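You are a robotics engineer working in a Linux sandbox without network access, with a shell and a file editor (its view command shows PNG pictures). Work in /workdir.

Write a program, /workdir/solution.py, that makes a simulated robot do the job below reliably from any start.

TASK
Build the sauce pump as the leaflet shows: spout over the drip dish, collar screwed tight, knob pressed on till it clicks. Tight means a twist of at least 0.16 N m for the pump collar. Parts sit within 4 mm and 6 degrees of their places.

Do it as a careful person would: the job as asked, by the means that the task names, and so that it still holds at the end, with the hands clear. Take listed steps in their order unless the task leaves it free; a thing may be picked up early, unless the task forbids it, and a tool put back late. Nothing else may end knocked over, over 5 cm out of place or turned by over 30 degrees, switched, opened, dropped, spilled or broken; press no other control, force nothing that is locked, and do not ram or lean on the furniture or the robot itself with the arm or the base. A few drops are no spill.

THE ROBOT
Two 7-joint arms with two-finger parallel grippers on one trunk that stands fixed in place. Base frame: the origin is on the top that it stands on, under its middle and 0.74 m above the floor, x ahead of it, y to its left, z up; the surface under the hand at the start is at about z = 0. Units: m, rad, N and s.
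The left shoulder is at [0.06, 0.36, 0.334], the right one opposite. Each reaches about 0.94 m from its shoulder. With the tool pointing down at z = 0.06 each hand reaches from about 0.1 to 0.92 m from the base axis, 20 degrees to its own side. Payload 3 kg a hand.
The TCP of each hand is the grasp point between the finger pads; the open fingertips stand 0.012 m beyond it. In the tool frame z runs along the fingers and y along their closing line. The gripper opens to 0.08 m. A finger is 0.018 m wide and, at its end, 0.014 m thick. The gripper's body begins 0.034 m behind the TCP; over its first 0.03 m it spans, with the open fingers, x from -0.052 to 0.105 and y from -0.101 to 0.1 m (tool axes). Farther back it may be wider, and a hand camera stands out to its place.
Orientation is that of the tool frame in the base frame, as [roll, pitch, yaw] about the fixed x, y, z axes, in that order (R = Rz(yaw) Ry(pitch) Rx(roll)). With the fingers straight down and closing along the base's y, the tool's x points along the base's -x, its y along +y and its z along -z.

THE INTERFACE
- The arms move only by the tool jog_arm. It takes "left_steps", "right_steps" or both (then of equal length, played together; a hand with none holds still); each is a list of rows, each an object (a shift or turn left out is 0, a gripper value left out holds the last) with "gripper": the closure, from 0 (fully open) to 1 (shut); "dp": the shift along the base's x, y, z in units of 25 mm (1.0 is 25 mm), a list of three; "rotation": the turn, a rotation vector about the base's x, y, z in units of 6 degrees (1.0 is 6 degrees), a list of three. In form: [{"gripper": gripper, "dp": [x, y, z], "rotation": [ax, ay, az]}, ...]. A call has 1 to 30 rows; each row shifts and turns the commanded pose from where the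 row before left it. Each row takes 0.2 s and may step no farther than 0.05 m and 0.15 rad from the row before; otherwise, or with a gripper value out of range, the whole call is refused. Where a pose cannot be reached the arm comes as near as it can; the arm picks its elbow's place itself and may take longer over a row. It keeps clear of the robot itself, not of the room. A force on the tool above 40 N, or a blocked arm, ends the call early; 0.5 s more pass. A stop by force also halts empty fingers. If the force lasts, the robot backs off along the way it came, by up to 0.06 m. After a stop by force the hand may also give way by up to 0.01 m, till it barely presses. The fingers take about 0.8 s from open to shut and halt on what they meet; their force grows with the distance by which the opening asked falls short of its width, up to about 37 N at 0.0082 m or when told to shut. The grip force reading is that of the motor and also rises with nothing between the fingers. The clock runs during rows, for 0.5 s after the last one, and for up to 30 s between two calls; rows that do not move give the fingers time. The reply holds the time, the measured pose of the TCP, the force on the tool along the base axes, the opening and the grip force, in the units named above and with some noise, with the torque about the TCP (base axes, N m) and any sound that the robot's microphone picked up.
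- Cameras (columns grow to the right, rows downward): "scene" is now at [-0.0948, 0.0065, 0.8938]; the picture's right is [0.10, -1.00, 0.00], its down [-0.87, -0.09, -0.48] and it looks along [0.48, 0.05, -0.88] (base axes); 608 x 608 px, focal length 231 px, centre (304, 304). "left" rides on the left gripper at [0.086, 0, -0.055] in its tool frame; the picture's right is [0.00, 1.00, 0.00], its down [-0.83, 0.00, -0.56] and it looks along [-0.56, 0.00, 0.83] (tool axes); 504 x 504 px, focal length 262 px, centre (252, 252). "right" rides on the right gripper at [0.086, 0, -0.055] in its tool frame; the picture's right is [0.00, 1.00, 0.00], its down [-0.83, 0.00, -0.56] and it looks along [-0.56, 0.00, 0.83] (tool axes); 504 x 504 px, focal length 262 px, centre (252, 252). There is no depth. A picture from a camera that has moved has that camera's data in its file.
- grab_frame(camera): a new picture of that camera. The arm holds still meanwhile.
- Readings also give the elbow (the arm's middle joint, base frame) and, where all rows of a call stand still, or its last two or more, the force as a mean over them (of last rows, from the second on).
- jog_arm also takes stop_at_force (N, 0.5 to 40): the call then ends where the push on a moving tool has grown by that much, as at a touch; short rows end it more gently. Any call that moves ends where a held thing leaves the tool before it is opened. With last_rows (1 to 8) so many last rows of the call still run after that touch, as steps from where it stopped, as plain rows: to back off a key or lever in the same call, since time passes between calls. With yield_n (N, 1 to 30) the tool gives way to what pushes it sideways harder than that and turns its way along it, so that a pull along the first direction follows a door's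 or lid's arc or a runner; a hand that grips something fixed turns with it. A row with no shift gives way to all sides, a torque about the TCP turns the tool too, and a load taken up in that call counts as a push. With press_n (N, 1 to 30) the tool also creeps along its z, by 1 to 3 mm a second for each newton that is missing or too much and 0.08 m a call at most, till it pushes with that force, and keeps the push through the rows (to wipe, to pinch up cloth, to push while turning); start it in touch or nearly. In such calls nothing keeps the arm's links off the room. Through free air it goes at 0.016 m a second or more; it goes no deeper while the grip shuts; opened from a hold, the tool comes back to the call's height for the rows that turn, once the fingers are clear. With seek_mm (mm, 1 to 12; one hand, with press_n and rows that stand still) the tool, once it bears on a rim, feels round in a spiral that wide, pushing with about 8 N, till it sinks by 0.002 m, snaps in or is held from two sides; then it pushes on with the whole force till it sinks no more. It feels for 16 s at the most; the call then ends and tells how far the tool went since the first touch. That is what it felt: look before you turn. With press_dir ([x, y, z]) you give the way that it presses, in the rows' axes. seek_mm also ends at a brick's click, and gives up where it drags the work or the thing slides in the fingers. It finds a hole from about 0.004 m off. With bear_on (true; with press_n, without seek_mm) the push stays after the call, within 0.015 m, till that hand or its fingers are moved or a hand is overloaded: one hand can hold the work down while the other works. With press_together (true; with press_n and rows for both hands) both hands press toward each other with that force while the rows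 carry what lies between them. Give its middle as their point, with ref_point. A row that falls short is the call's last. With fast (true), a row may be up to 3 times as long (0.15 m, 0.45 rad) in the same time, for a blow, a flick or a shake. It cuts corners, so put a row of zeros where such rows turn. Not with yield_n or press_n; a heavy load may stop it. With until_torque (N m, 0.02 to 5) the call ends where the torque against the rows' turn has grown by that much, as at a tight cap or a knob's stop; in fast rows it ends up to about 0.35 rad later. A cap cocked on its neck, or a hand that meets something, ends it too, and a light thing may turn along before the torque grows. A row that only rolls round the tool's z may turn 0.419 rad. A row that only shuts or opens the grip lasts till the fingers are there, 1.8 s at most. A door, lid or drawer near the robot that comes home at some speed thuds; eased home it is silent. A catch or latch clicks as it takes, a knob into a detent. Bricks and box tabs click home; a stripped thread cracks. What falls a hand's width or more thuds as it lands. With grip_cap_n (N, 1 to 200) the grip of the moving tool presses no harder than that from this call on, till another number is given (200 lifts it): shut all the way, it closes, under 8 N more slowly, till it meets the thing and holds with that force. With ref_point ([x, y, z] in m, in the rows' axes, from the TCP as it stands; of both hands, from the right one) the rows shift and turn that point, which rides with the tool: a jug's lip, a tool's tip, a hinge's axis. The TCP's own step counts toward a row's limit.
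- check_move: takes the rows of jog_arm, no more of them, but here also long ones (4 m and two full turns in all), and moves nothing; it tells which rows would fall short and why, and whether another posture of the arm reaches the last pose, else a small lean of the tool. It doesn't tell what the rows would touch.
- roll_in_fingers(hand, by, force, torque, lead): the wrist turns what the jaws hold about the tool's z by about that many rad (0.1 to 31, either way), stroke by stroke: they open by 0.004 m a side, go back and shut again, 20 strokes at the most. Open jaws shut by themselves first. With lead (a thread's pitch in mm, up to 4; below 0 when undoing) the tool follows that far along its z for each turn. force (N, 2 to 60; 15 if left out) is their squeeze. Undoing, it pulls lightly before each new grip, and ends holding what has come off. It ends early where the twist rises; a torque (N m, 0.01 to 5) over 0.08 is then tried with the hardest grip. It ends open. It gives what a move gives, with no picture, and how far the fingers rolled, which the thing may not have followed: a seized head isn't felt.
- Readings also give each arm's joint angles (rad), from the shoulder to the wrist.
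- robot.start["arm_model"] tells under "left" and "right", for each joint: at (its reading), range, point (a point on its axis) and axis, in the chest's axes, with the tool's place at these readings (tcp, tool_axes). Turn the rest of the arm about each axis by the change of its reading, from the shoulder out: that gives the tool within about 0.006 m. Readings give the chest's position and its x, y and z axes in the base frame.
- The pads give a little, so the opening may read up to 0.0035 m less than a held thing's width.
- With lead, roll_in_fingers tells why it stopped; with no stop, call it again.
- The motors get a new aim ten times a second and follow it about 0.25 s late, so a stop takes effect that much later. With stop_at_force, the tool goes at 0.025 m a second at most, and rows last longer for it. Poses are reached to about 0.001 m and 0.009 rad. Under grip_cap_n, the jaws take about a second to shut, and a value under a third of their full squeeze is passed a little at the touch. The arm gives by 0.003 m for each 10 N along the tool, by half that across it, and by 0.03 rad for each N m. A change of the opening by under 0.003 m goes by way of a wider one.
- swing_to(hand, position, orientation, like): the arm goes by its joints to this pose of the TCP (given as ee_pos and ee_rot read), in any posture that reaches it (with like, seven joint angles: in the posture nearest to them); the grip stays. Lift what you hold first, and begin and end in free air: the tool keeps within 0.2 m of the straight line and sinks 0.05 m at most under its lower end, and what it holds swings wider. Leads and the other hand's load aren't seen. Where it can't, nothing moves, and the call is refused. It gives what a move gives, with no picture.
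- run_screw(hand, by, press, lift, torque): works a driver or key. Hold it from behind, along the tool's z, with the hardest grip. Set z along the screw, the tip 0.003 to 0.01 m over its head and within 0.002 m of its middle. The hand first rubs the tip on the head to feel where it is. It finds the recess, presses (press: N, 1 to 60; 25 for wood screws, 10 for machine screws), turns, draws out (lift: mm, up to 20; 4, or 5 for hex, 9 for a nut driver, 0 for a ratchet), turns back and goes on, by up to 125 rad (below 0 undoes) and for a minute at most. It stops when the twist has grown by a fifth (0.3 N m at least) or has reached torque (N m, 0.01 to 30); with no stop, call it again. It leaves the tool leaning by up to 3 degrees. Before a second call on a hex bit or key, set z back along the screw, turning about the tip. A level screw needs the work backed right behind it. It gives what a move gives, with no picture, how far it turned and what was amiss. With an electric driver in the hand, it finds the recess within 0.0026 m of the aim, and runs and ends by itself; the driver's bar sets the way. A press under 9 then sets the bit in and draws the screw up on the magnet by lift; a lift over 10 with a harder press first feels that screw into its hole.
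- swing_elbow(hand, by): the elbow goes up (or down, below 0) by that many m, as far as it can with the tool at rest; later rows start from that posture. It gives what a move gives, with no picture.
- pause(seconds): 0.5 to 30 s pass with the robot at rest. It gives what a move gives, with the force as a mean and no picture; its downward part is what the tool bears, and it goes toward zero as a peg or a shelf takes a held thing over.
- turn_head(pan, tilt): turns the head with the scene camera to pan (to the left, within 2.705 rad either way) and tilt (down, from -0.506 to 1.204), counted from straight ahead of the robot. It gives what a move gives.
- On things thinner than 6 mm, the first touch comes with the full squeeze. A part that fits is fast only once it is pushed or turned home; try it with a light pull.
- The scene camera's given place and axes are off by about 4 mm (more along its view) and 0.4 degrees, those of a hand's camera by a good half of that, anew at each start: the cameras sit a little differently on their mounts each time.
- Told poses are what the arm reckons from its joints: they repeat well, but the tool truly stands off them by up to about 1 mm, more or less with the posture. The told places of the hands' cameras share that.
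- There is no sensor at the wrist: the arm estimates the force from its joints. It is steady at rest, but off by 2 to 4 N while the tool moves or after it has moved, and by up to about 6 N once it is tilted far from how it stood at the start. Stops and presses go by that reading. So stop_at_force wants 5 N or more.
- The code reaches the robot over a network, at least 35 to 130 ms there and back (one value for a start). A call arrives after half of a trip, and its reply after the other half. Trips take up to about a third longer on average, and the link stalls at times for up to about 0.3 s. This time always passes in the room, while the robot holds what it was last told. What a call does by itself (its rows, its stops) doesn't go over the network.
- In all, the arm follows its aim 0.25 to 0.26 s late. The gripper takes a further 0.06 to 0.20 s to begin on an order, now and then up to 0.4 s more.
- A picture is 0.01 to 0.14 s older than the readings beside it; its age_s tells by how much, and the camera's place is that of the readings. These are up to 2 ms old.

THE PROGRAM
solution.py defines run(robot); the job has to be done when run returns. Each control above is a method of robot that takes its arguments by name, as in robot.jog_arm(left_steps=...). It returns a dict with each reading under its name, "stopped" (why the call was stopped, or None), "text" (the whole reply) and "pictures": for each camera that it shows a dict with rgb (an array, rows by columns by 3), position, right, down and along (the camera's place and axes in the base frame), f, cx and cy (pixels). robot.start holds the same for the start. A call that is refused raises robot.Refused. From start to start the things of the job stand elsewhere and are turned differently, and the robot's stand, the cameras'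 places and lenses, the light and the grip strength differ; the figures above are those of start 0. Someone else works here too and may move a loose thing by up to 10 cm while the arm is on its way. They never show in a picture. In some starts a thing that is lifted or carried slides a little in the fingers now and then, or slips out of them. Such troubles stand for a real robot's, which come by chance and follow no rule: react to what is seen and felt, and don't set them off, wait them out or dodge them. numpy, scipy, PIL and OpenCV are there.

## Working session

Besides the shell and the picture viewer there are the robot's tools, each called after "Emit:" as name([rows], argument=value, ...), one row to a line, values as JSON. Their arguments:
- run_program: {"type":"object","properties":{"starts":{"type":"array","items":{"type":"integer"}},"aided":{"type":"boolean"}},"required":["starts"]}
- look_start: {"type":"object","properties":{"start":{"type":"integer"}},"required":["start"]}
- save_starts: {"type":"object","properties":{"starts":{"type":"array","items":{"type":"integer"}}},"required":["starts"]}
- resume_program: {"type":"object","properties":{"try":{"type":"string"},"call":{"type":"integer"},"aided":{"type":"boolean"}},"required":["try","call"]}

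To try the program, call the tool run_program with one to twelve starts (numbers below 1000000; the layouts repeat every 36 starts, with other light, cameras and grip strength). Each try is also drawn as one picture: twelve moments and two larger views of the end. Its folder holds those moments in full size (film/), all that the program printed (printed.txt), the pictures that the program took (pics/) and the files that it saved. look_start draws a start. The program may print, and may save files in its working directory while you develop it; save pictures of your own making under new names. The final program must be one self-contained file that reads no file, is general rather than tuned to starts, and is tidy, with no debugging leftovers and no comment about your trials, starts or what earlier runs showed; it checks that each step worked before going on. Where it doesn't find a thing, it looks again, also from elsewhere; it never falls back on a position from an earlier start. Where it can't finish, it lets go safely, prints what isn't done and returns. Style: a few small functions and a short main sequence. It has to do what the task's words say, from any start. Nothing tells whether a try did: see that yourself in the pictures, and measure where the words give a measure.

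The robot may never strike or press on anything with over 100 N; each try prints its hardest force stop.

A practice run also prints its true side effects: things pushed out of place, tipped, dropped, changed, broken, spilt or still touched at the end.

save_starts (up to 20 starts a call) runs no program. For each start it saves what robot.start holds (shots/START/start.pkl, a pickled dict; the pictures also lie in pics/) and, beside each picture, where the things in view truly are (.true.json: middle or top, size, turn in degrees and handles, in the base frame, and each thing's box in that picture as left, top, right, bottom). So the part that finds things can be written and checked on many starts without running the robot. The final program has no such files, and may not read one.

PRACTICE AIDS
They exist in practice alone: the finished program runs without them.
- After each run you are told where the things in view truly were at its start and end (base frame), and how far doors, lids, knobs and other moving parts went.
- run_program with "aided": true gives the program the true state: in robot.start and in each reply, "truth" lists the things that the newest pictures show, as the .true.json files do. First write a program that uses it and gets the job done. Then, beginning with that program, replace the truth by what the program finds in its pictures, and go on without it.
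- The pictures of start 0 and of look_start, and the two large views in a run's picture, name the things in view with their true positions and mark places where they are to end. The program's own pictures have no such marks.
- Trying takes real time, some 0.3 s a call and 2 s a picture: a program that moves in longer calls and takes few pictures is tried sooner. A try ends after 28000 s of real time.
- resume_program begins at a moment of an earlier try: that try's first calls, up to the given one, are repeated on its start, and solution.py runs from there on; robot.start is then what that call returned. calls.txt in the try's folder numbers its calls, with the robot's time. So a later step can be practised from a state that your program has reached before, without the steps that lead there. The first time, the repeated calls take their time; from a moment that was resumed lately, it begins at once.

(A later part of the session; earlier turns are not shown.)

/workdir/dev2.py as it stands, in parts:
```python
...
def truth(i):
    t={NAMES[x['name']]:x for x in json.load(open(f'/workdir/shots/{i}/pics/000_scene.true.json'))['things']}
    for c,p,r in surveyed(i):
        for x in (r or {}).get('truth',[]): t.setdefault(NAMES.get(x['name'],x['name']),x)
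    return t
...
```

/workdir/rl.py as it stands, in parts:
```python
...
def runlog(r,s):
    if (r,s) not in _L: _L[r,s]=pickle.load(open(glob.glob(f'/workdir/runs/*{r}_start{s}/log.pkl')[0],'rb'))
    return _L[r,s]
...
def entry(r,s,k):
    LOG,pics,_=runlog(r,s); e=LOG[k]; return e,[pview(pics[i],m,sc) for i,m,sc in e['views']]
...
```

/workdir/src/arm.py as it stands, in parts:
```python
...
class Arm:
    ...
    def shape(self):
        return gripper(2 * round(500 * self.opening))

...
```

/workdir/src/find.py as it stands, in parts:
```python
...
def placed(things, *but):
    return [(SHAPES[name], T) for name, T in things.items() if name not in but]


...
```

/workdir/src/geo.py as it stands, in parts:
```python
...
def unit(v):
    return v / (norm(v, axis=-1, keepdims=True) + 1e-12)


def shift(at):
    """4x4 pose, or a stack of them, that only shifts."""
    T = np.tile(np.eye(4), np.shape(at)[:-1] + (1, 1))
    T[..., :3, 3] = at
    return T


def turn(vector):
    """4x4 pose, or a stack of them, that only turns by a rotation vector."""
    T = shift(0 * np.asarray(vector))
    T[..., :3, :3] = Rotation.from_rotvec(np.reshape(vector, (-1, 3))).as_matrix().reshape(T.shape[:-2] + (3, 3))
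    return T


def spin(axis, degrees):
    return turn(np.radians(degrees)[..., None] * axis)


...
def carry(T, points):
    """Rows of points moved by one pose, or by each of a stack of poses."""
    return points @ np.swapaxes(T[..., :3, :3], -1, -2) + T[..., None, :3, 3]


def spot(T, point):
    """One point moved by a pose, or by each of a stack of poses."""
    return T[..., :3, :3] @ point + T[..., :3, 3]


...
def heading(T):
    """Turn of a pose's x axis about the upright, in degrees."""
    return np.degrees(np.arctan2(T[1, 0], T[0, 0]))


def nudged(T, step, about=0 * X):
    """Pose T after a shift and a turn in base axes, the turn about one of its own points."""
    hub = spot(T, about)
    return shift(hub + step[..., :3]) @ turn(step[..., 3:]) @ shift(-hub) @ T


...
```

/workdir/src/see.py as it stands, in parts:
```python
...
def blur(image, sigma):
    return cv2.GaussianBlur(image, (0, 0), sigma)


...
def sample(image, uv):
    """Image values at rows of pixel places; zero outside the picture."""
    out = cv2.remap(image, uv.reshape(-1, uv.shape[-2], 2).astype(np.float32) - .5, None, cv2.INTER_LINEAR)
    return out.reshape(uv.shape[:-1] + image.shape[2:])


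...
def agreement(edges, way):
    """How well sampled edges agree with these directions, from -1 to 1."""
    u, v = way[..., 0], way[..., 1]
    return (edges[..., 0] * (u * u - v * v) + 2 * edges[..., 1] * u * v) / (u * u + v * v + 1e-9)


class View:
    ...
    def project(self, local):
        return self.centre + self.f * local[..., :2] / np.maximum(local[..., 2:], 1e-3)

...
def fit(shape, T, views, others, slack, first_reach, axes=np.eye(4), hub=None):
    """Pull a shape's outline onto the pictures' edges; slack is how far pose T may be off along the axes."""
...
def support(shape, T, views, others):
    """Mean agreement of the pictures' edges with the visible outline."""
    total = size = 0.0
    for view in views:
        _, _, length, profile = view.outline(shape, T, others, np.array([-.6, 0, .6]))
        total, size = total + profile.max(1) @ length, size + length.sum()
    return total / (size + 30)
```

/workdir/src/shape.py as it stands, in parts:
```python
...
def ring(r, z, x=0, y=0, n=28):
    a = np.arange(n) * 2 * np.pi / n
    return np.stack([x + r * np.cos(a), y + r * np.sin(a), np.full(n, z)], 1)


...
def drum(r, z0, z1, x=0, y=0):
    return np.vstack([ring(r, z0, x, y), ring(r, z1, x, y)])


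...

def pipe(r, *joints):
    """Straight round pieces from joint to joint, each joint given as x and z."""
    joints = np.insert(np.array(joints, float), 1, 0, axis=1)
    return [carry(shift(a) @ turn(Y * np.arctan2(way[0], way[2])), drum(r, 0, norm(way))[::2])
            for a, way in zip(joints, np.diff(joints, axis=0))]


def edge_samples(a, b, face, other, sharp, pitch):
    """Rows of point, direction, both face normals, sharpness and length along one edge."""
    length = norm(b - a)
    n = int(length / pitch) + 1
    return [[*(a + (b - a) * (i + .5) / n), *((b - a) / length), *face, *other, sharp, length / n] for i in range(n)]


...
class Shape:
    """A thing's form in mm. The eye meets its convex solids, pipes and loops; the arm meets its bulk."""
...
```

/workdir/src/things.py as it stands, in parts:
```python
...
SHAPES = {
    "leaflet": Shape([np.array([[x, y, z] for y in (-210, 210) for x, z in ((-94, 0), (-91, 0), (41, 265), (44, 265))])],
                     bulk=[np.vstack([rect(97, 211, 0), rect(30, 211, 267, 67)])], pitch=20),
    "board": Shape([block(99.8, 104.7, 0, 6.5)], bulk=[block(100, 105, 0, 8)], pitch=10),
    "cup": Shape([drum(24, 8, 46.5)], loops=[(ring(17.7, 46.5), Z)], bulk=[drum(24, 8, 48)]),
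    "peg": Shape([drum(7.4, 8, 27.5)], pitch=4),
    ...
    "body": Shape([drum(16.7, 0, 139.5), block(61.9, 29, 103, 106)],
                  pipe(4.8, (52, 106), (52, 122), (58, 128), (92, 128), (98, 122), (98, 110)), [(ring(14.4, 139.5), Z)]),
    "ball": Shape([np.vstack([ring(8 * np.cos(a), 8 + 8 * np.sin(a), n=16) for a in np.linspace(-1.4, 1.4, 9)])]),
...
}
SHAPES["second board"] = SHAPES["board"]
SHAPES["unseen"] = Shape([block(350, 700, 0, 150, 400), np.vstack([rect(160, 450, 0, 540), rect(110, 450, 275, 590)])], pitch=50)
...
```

View /workdir/v/a.png

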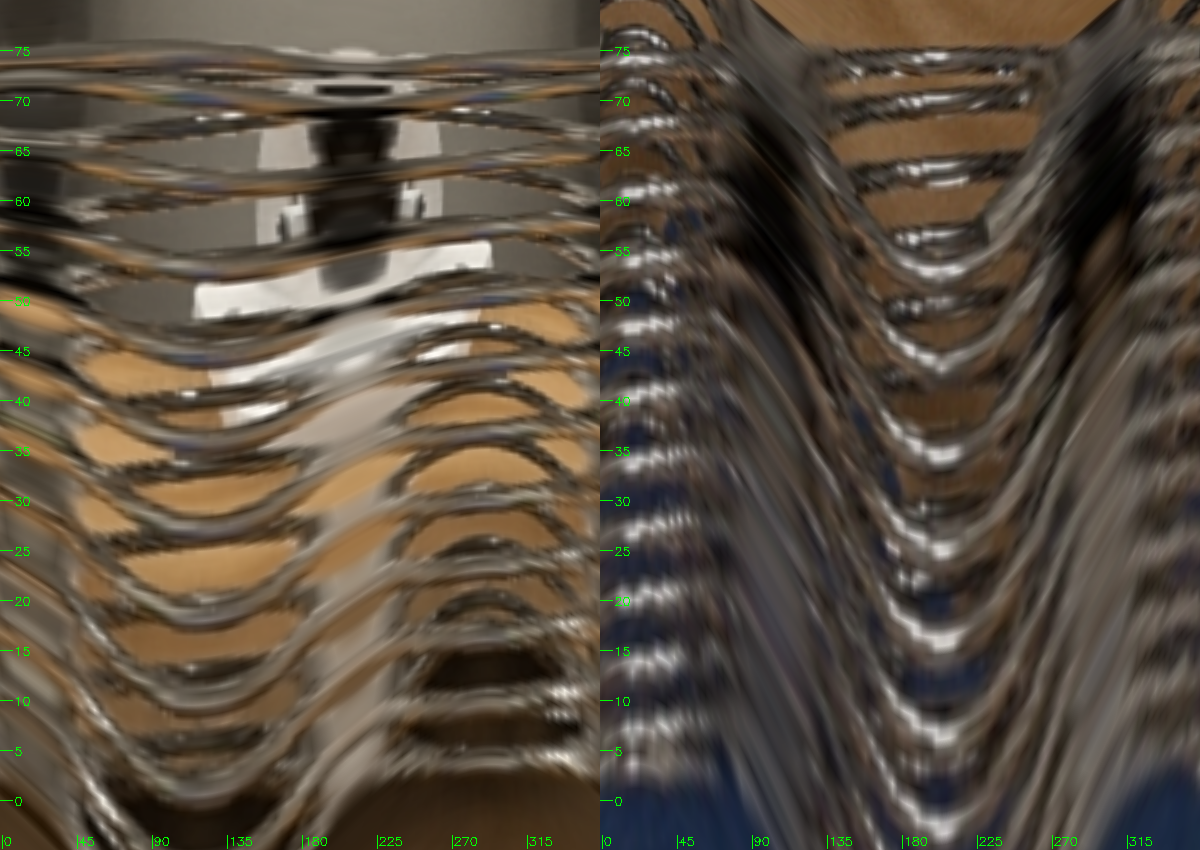

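```bash
cd /workdir; python3 - <<'EOF'
import re
s=open('src/shape.py').read()
a=s.index('def pipe('); b=s.index('def edge_samples')
s=s[:a]+'''def pipe(r, joints):
    """Straight round pieces from joint to joint."""
    joints = np.array(joints, float)
    return [carry(shift(a) @ turn(Z * np.arctan2(y, x)) @ turn(Y * np.arctan2(np.hypot(x, y), z)), drum(r, 0, norm([x, y, z]))[::2])
            for a, (x, y, z) in zip(joints, np.diff(joints, axis=0))]


'''+s[b:]
open('src/shape.py','w').write(s)
s=open('src/things.py').read()
s=s.replace('''pipe(4.8, (52, 106), (52, 122), (58, 128), (92, 128), (98, 122), (98, 110)), [(ring(14.4, 139.5), Z)]),''',
'''pipe(4.8, [(52, 0, 106), (52, 0, 122), (58, 0, 128), (92, 0, 128), (98, 0, 122), (98, 0, 110)]),
                  [(ring(14.4, 139.5), Z)]),''')
s=s.replace('''SHAPES["second board"]''','''COIL = Shape(pipes=pipe(1.2, [(11.95 * np.cos(2 * np.pi * t), 11.95 * np.sin(2 * np.pi * t),
                               np.interp(t, [0, 1, 11, 12], [1.2, 3.6, 71.4, 73.8])) for t in np.linspace(0, 12, 193)]),
             bulk=[drum(13, 0, 75)])
SHAPES["second board"]''',1)
open('src/things.py','w').write(s)
EOF
cat > hx2.py <<'EOF'
exec(open('rl.py').read().split("if __name__")[0])
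def err(name,P,t): return ((spot(P,SHAPES[name].middle)-t['centre'])*1000).round(1), round(np.degrees(np.arccos(min(1,P[2,2]))),1), t['tilt'], round((heading(P)-t['yaw']+180)%360-180)
for s in (1,7):
    LOG=runlog('019',s)[0]
    for k,e in enumerate(LOG):
        if e['name']!='spring': continue
        e,V=entry('019',s,k); t=V[-1].truth['spring']; oth=placed(e['things'],'spring'); t0=time.time()
        hub=COIL.middle if e['hub'] is None else e['hub']; R=[]
        for a in range(0,360,30):
            T=e['T']@spin(Z,a); P=fit(COIL,T,V,oth,e['loose'],5,e['axes'],spot(spin(Z,-a),hub)); R.append((support(COIL,P,V,oth),P))
        R.sort(key=lambda r:-r[0])
        print(s,k,e['kind'],'prior',*err('spring',e['T'],t),'new',*err('spring',R[0][1],t),np.round([r[0] for r in R[:12:2]],2),round(time.time()-t0,1))
EOF
python3 hx2.py
```

```text
1 23 sight prior [ 1.1 -0.5 -0.4] 0.6 0 -77 new [-3.6  1.7 -3.3] 1.8 0 -103 [0.49 0.48 0.47 0.43 0.41 0.4 ] 0.2
1 24 sight prior [-6.8  1.5 -4.6] 2.1 0 -68 new [-3.9  1.  -1.9] 1.7 0 -6 [0.5  0.48 0.46 0.43 0.43 0.42] 0.2
1 25 sight_load prior [-5.5 -0.1 -4.8] 2.3 0 -67 new [-3.   1.1 -3.8] 1.3 0 -157 [0.55 0.51 0.45 0.44 0.44 0.42] 0.2
1 26 sight_load prior [-3.8  0.2 -0.6] 2.4 0 -67 new [-1.6  1.3 -0.2] 0.5 0 -36 [0.55 0.47 0.43 0.43 0.42 0.4 ] 0.2
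1 27 sight_load prior [-4.   1.1  0.3] 0.2 2 -66 new [-2.5  1.3  0.3] 1.7 2 -6 [0.51 0.47 0.44 0.42 0.42 0.37] 0.2
1 29 sight_load prior [-3.6  1.4 -0.7] 0.6 2 -65 new [-2.2  1.2 -0.1] 2.0 2 24 [0.54 0.44 0.43 0.43 0.42 0.41] 0.2
1 31 sight_load prior [-3.1  1.5 -1.6] 0.4 3 -66 new [-2.8  1.  -1.2] 1.8 3 -66 [0.47 0.43 0.41 0.4  0.39 0.35] 0.2
1 32 sight_load prior [-3.6  2.  -0.3] 0.3 2 -66 new [-1.6  1.3 -0.4] 1.6 2 -36 [0.53 0.47 0.44 0.39 0.39 0.38] 0.2
1 34 sight_load prior [-3.2  2.2  0.2] 0.2 2 -67 new [-0.9  2.   0.8] 1.0 2 52 [0.54 0.46 0.45 0.42 0.42 0.39] 0.2
1 36 sight_load prior [-2.4  1.6 -6.4] 0.4 5 -76 new [-1.5  1.7 -5.8] 0.7 5 74 [0.47 0.44 0.42 0.41 0.4  0.38] 0.2
1 37 sight_load prior [-2.   1.4 -5.9] 0.4 4 -77 new [-2.7  1.4 -5.4] 0.7 4 103 [0.44 0.43 0.42 0.41 0.38 0.37] 0.2
1 39 sight_load prior [-8.3 -0.9 -5.7] 0.2 8 -76 new [-7.   0.1 -5.2] 3.9 8 162 [0.47 0.42 0.42 0.41 0.4  0.38] 0.2
1 41 sight_load prior [ -6.5  -0.5 -16. ] 0.3 13 -79 new [ -7.3   0.2 -16. ] 1.7 13 100 [0.4  0.37 0.36 0.36 0.35 0.34] 0.2
1 42 sight_load prior [ -6.8   2.6 -18.7] 0.2 11 -78 new [ -7.6   2.7 -18.7] 0.7 11 131 [0.44 0.44 0.42 0.41 0.39 0.37] 0.2
1 44 sight_load prior [ -6.6   2.9 -19.1] 0.2 11 -79 new [ -7.1   3.2 -19.8] 1.7 11 72 [0.4  0.39 0.38 0.38 0.35 0.33] 0.2
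7 23 sight prior [ 1.3 -0.4 -0.1] 2.1 0 86 new [ 0.4 -0.3 -0. ] 1.4 0 -39 [0.42 0.42 0.41 0.4  0.4  0.38] 0.2
7 24 sight prior [ 2.  -4.2 -3. ] 8.0 0 58 new [ 1.1 -2.6  3. ] 8.4 0 -1 [0.45 0.44 0.43 0.42 0.42 0.42] 0.2
7 25 sight_load prior [ 2.7 -4.4 -3.2] 8.0 0 59 new [ 0.8 -1.5  0.9] 9.5 0 -121 [0.41 0.4  0.4  0.38 0.38 0.36] 0.2
7 26 sight_load prior [ 0.4 -0.3 -0.8] 3.0 0 58 new [-1.2  2.5  3. ] 3.0 0 -1 [0.44 0.43 0.42 0.41 0.39 0.38] 0.2
7 27 sight_load prior [ 0.2 -0.4 -0.2] 0.2 2 58 new [-2.2  1.   3.4] 0.4 2 -1 [0.4  0.4  0.4  0.39 0.38 0.37] 0.2
7 29 sight_load prior [ 1.7 -1.  -1.6] 0.1 4 57 new [-0.7  0.1  1.9] 0.3 4 -2 [0.4  0.39 0.39 0.38 0.37 0.36] 0.2
7 31 sight_load prior [  2.3  -1.4 -10.4] 0.1 15 57 new [  1.9  -0.9 -10.8] 0.8 15 -63 [0.4  0.37 0.36 0.36 0.35 0.34] 0.2
7 32 sight_load prior [ 0.9 -0.1 -8.3] 0.1 4 55 new [ 0.5  0.2 -7.2] 1.9 4 -95 [0.38 0.37 0.37 0.35 0.34 0.33] 0.2
7 34 sight_load prior [ 1.9 -0.7 -1.4] 0.3 4 54 new [0.5 0.3 0.5] 0.4 4 -37 [0.42 0.41 0.4  0.39 0.38 0.36] 0.2
```

```bash
cd /workdir; cat > hx3.py <<'EOF'
exec(open('rl.py').read().split("if __name__")[0])
def err(name,P,t): return ((spot(P,SHAPES[name].middle)-t['centre'])*1000).round(1), round(np.degrees(np.arccos(min(1,P[2,2]))),1), t['tilt'], round((heading(P)-t['yaw']+180)%360-180)
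t=np.linspace(0,12,12*20+1); C0=np.stack([11.8*np.cos(2*np.pi*t),11.8*np.sin(2*np.pi*t),np.interp(t,[0,1,11,12],[1.2,3.6,71.4,73.8])],1)/1000
D0=unit(np.gradient(C0,axis=0))
def score(v,F,poses,mode):
    L=(inv(v.T)@poses).astype(np.float32); C=carry(L,C0.astype(np.float32)); D=D0.astype(np.float32)@np.swapaxes(L[:,:3,:3],1,2)
    uv=v.project(C); w=v.project(C+1e-3*D)-uv; n=unit(w)[...,::-1]*[1,-1]*(v.f*.0012/C[...,2:])
    wt=norm(w,axis=-1)**mode.get('p',1); s=0
    for o,k in mode['taps']: s=s+k*agreement(sample(F,uv+o*n),w)
    return (s*wt).sum(1)/wt.sum(1)
def opt(v,F,T,slack,axes,hub,mode,rng):
    A=np.kron(np.eye(2),axes[:3,:3]).T
    P=nudged(T,rng.normal(0,1,(3000,6))*rng.uniform(.1,1.5,(3000,1))*slack@A,hub)@spin(Z,rng.uniform(0,360,3000))
    s=score(v,F,P,mode); P=P[np.argsort(-s)[:30]]
    for size in (1,1,.7,.7,.5,.5,.3,.3,.2,.2):
        st=rng.normal(0,size,(30,len(P),6))*[.001,.0004,.001,.01,.02,.01]@A; ph=rng.normal(0,25*size,(30,len(P)))
        Q=np.concatenate([P[None],nudged(P,st,COIL.middle)@spin(Z,ph)@shift(-Z*ph[...,None]/360*.00678*(rng.random(ph.shape)<.5)[...,None])])
        s=score(v,F,Q.reshape(-1,4,4),mode).reshape(Q.shape[:2]); P=Q[s.argmax(0),range(len(P))][np.argsort(-s.max(0))][:max(6,len(P)*3//4)]
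    return P[0],s.max()
MODES=[dict(taps=[(-1,.5),(1,.5)],hp=0,p=0),dict(taps=[(-1,.5),(1,.5)],hp=1,p=0),dict(taps=[(-.8,.5),(.8,.5),(-1.8,-.3),(1.8,-.3)],hp=0,p=0),dict(taps=[(-.9,.4),(0,.2),(.9,.4),(-1.8,-.3),(1.8,-.3)],hp=0,p=1)]
if sys.argv[0].endswith('hx3.py'):
  for s,ks in ((1,(23,25,26,27,29,34,36,39)),(7,(23,25,26,27,29,32,34))):
    for k in ks:
        e,V=entry('019',s,k); v=V[-1]; tr=v.truth['spring']; out=[]; t0=time.time()
        hub=COIL.middle if e['hub'] is None else e['hub']
        for m in MODES:
            F=blur(v.edges,.7)-m['hp']*.8*blur(v.edges,4)
            P,sc=opt(v,F,e['T'],np.array(e['loose']),e['axes'],hub,m,np.random.default_rng(0)); a=err('spring',P,tr); out.append(f'{a[0]} {a[1]:4.1f}/{a[2]} {a[3]:4d} {sc:.2f}')
        print(s,k,' | '.join(out),round(time.time()-t0,1))
EOF
python3 hx3.py
```

```text
1 23 [-5.6  1.6 -1.2]  2.8/0   85 0.29 | [-4.5  1.6 -1.5]  2.2/0   31 0.16 | [-3.9  1.6 -0.8]  2.0/0   50 0.24 | [-4.1  1.7 -1.3]  2.2/0   30 0.23 0.9
1 25 [-1.2  1.6  0.1]  0.6/0    9 0.36 | [-0.8  1.6  0.1]  0.3/0    9 0.19 | [-1.5  1.3 -0.2]  1.2/0   -7 0.31 | [-1.1  1.4  0.4]  0.9/0   30 0.30 0.8
1 26 [-1.4  1.4  0.7]  1.6/0   -1 0.37 | [-1.4  1.5  0.7]  0.8/0    0 0.20 | [-1.5  1.3  0.9]  1.3/0    9 0.32 | [-1.1  1.3  1. ]  0.9/0    9 0.31 0.9
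1 27 [-2.4  1.5  0.8]  3.3/2   19 0.32 | [-2.   1.6  0.6]  2.6/2    1 0.16 | [-1.7  1.4  0.6]  1.9/2    3 0.27 | [-2.4  1.3  0.9]  2.6/2   20 0.29 0.8
1 29 [-2.6  1.4 -0.6]  2.7/2    1 0.32 | [-2.7  1.4 -0.3]  3.3/2   19 0.16 | [-1.6  1.3 -0.2]  1.9/2   17 0.27 | [-2.1  1.5 -0.2]  2.8/2   18 0.28 0.8
1 34 [-0.9  1.9  0.1]  3.0/2   -6 0.34 | [-0.9  2.   0.1]  3.7/2   -5 0.19 | [-0.7  2.   0.1]  3.4/2   -7 0.30 | [-0.7  2.1  0.2]  3.7/2   -6 0.31 0.8
1 36 [-1.1  1.5  0.6]  5.9/5   10 0.36 | [-1.1  1.5  0.4]  5.8/5   -9 0.20 | [-1.   1.7  0.8]  6.0/5    7 0.31 | [-1.1  1.9  0.7]  6.5/5    5 0.31 0.8
1 39 [-1.6  0.7  0.7]  9.9/8   36 0.34 | [-1.4  1.2  0.3]  9.6/8   12 0.17 | [-1.4  1.  -0.1]  8.9/8   -4 0.29 | [-1.5  0.7  0.3]  9.0/8   15 0.30 0.8
7 23 [ 1.8 -8.3  5.7] 15.3/0  152 0.35 | [ 3.3 -6.4  1.6] 10.5/0 -158 0.12 | [  7.2 -12.1   3.1] 23.2/0 -113 0.20 | [  7.7 -12.    2.2] 22.2/0 -146 0.20 0.8
7 25 [ 1.  -2.   1.1]  1.7/0  -39 0.28 | [ 0.5 -1.6  1.3]  1.0/0  -75 0.12 | [ 0.5 -1.6  0.1]  0.5/0   35 0.19 | [-0.  -1.3 -1.3]  1.5/0  -41 0.18 0.7
7 26 [-0.6  1.2  0.8]  3.6/0  -63 0.25 | [-0.9  1.8  1.5]  3.1/0  -45 0.12 | [ 0.5 -1.   0.4]  0.7/0   45 0.20 | [ 0.4 -0.8 -0.4]  1.1/0   -8 0.20 0.8
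7 27 [-0.6 -0.6  1.1]  1.7/2  -24 0.24 | [-1.9  1.5  0.1]  1.6/2 -173 0.11 | [ 0.3 -0.7  0.3]  3.5/2   -9 0.19 | [ 0.5 -0.9  0.2]  3.7/2   10 0.20 0.9
7 29 [-0.4  0.1 -1.9]  4.2/4 -135 0.25 | [ 0.3 -0.3  0.7]  2.6/4   27 0.11 | [ 1.2 -1.2 -0.1]  4.5/4   47 0.19 | [ 0.8 -0.7  0.1]  4.7/4   32 0.19 0.9
7 32 [-0.3  0.1  0.6]  2.5/4  -30 0.23 | [ 3.  -1.8 -2.8]  5.8/4  178 0.10 | [ 1.3 -0.4  0.4]  4.9/4   45 0.21 | [ 0.3 -0.6  0.4]  4.6/4    4 0.21 0.9
7 34 [ 1.3 -0.5 -0.1]  3.8/4    5 0.26 | [ 0.7 -0.4  0.5]  3.0/4    6 0.12 | [ 1.3 -0.6  0.3]  4.4/4   27 0.22 | [ 0.9 -0.5 -0.1]  4.5/4   -7 0.22 0.9
```

```bash
cd /workdir; ./lg 019 1 147 216 | grep -E "#|STOP|stopped|====" | cut -c1-150;  ./lg 019 1 254 275 | grep -E "#|STOP|stopped|====" | cut -c1-150; rm -f v/a.png; python3 rl.py 019:1:11,13,92 019:7:53,62,28
```

```text
[147 288.7] ===== install plunger
[150 299.7] #46 sight plunger moved [-0.7 -0.8 0.1] [-0.1 0.6 -0.] sup 0.65 rat 0.55 | err [-0.2 0.7 -0.1] tilt 0.6/0 yaw 4/59.0
[154 305.2] #47 s_load plunger moved [-0.1 0.3 0.5] [-0.6 -0.8 0.6] sup 0.71 rat 0.60 | err [-0.5 1.5 0.8] tilt 0.8/0 yaw 4/59.0
[156 308.5] #48 s_load plunger moved [-0.3 0.2 0.5] [-0.3 0. -0.2] sup 0.73 rat 0.63 | err [-0.7 2.1 0.7] tilt 1.2/1 yaw 4/59.0
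[159 312.2] #49 s_load plunger moved [-0.2 0.2 0.2] [-0.1 -0.1 0.] sup 0.68 rat 0.47 | err [-1.2 1.5 1.5] tilt 0.4/1 yaw 14/69.0
[159 312.2] #50 s_built body moved [0.5 -0. 2.8] [0.1 0.1 1.4] sup 0.58 rat 0.38 | err [-1.1 2.7 3.] tilt 0.5/0 yaw 180/-91.0
[162 315.7] #51 s_load plunger moved [-0.1 0.1 0.2] [-0.1 -0.1 -0.1] sup 0.71 rat 0.45 | err [-0.7 1.9 1.3] tilt 0.5/1 yaw 14/70.0
[162 315.7] #52 s_built body moved [0.3 0.9 4.] [0.2 0.1 -0.3] sup 0.63 rat 0.35 | err [-0.8 3.5 6.9] tilt 0.7/0 yaw 180/-91.0
[167 324.7] #53 s_built plunger moved [-0.9 0.2 -0.1] [-0.1 -0.4 -0.] sup 0.49 rat 0.35 | err [-0.8 1.8 6.6] tilt 0.4/0 yaw 180/70.0
[167 324.7] ===== install collar
[171 333.2] #54 sight collar moved [-0.5 -1.8 -0.1] [0.1 0.7 -0.3] sup 0.83 rat 0.69 | err [0.9 0.1 -0.5] tilt 15.9/16 yaw 22/17.0
[175 339.2] #55 s_load collar moved [-1.9 -0.2 1.6] [0.2 0.7 0.9] sup 0.70 rat 0.54 | err [-1.2 0.1 0.7] tilt 16.7/16 yaw 23/17.0
[177 342.4] #56 s_load collar moved [1. 0.1 -0.9] [-0. -0.2 0.3] sup 0.85 rat 0.78 | err [-0.7 -0.5 0.3] tilt 16.5/16 yaw 23/16.0
[181 348.7] #57 s_load collar moved [-0.3 0.4 -0.2] [0.2 0.2 0.2] sup 0.89 rat 0.52 | err [2.3 -0.4 -1.1] tilt 0.4/1 yaw 165/158.0
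[181 348.7] #58 s_built plunger moved [7.3 -4.9 0.3] [2.9 4.1 5.] sup 0.58 rat 0.51 | err [6.5 -3.1 6.9] tilt 4.7/0 yaw -175/70.0
[184 351.5] #59 s_load collar moved [-0. 0. -0.] [-0. -0. 0.2] sup 0.89 rat 0.44 | err [2.1 -0.5 -1.1] tilt 0.2/1 yaw 170/163.0
[184 351.5] #60 s_built plunger moved [-0.5 0.4 -1.] [-0. 0. -0.] sup 0.59 rat 0.53 | err [6. -2.7 5.9] tilt 4.7/0 yaw -175/70.0
[186 355.0] R jog 3 [-0.7 0.3 -47.] {saf 8} -> [374.1 56.8 217.4] w44.6 F [0.8 1. -0.3] STOP3 force 
[188 357.1] #61 s_load collar moved [-0.7 0.6 0.1] [7.6 8.8 2.7] sup 0.85 rat 0.35 | err [1.4 -0.1 -0.9] tilt 11.8/11 yaw 173/161.0
[191 360.9] #62 s_load collar moved [-0.1 -0. 0.] [-0.2 0. -0.3] sup 0.82 rat 0.76 | err [1.4 -0.3 -0.7] tilt 0.3/1 yaw 105/93.0
[191 360.9] #63 s_built plunger moved [-4.9 0.4 -1.1] [1.3 -4.6 -1.1] sup 0.51 rat 0.47 | err [1.1 -2.3 4.8] tilt 4.0/0 yaw -176/70.0
[194 363.5] #64 s_load collar moved [0. -0.1 0.1] [-0.1 0. -0.2] sup 0.84 rat 0.70 | err [1.1 -0.7 -1.1] tilt 0.2/0 yaw 108/97.0
[194 363.5] #65 s_built plunger moved [-0.1 -0.1 0.] [-0. 0.1 0.] sup 0.52 rat 0.48 | err [1. -2.3 4.8] tilt 4.0/0 yaw -176/70.0
[196 366.9] R jog 3 [0.2 0.2 -46.8] {saf 8} -> [364.4 57.4 217.2] w44.6 F [-0.1 0.8 1.] STOP3 force 
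[197 369.5] R jog 2  {press_n 8, 'press_dir': [0, 0, -1], 'seek_mm': 4} -> [365.1 58.5 206.6] w44.6 F [0.4 0.7 1.] stopped in row 2 (right hand): it s
[198 370.6] R jog 1 [0. 0. -11.] {saf 8} -> [365.7 59.6 205.7] w44.6 F [-0.5 0.6 0.7] STOP1 force 
[200 373.1] #66 s_load collar moved [-0.2 0.2 -1.7] [3.1 0.3 -0.2] sup 0.83 rat 0.77 | err [0.7 -0.3 -1.3] tilt 3.4/4 yaw 108/96.0
[203 376.4] #67 s_load collar moved [0.1 -0. -0.1] [0.5 0.1 -0.1] sup 0.76 rat 0.57 | err [0.1 -0.2 -0.9] tilt 0.6/1 yaw 60/48.0
[203 376.4] #68 s_built plunger moved [-1.8 0.9 -2.2] [-3.8 -0.4 -2.] sup 0.45 rat 0.33 | err [-0.8 -1.5 2.6] tilt 1.1/0 yaw -178/69.0
[206 378.9] #69 s_load collar moved [-0. -0. 0.] [0.2 0.1 -0.1] sup 0.76 rat 0.66 | err [0.5 -0.1 -1.2] tilt 0.3/0 yaw 62/50.0
[206 378.9] #70 s_built plunger moved [-0.8 -0.9 2.] [1.1 -1.7 -4.7] sup 0.53 rat 0.41 | err [-1.6 -2.4 4.6] tilt 3.1/0 yaw 177/69.0
[208 382.4] R jog 3 [-0.2 0. -47.2] {saf 8} -> [361.1 59.3 218.5] w44.6 F [-0.5 0.5 0.2] STOP3 force 
[209 389.1] R jog 2  {press_n 8, 'press_dir': [0, 0, -1], 'seek_mm': 4} -> [360.1 57.6 186.7] w44.6 F [-0.3 0.8 1.8] stopped in row 2 (right hand): it
[211 390.1] #71 s_load collar moved [0. 0. -0.1] [0.2 -0.1 -0.] sup 0.70 rat 0.67 | err [0.9 -0.2 -0.6] tilt 0.6/1 yaw 57/45.0
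[211 390.1] #72 s_built body moved [1.9 -1.9 -8.6] [-0.2 -0.8 -0.3] sup 0.72 rat 0.63 | err [2.2 0.7 -1.7] tilt 0.6/0 yaw 179/-91.0
[213 393.2] R jog 1 [-0.5 -0.2 -11.2] {saf 8} -> [366. 62.7 181.5] w44.6 F [0.3 0.2 2.] STOP1 force 
[216 398.0] #73 s_built collar moved [-0.3 -0.2 0.3] [-0. -0. -0.] sup 0.74 rat 0.66 | err [0.8 -0.4 -1.2] tilt 0.0/0 yaw 179/48.0
[216 398.0] ===== tighten collar
[254 459.4] R jog 18  {until_torque 0.3} -> [365.1 61.8 180.2] w44.6 F [-0.3 -0.4 0.8] STOP15 torque 
[257 463.8] #78 s_built collar moved [1.3 0.3 5.9] [-0.8 1.1 -4.7] sup 0.75 rat 0.62 | err [2.2 0.2 -0.8] tilt 1.3/0 yaw 173/-177.0
[260 467.8] #79 s_built body moved [0.4 -0.2 -0.5] [-0. 0. 0.6] sup 0.76 rat 0.46 | err [1.6 0.9 -1.4] tilt 0.6/0 yaw 178/-92.0
[263 470.5] #80 s_built body moved [0.2 -0.3 -0.2] [0.1 -0. -0.] sup 0.73 rat 0.61 | err [1.8 0.6 -1.6] tilt 0.7/0 yaw 178/-92.0
[266 476.0] R jog 11 [-0.4 -0.3 -10.4] {saf 5} -> [365.5 61.5 180.1] w58.0 F [-0.7 -0.4 2.6] STOP9 force 
```

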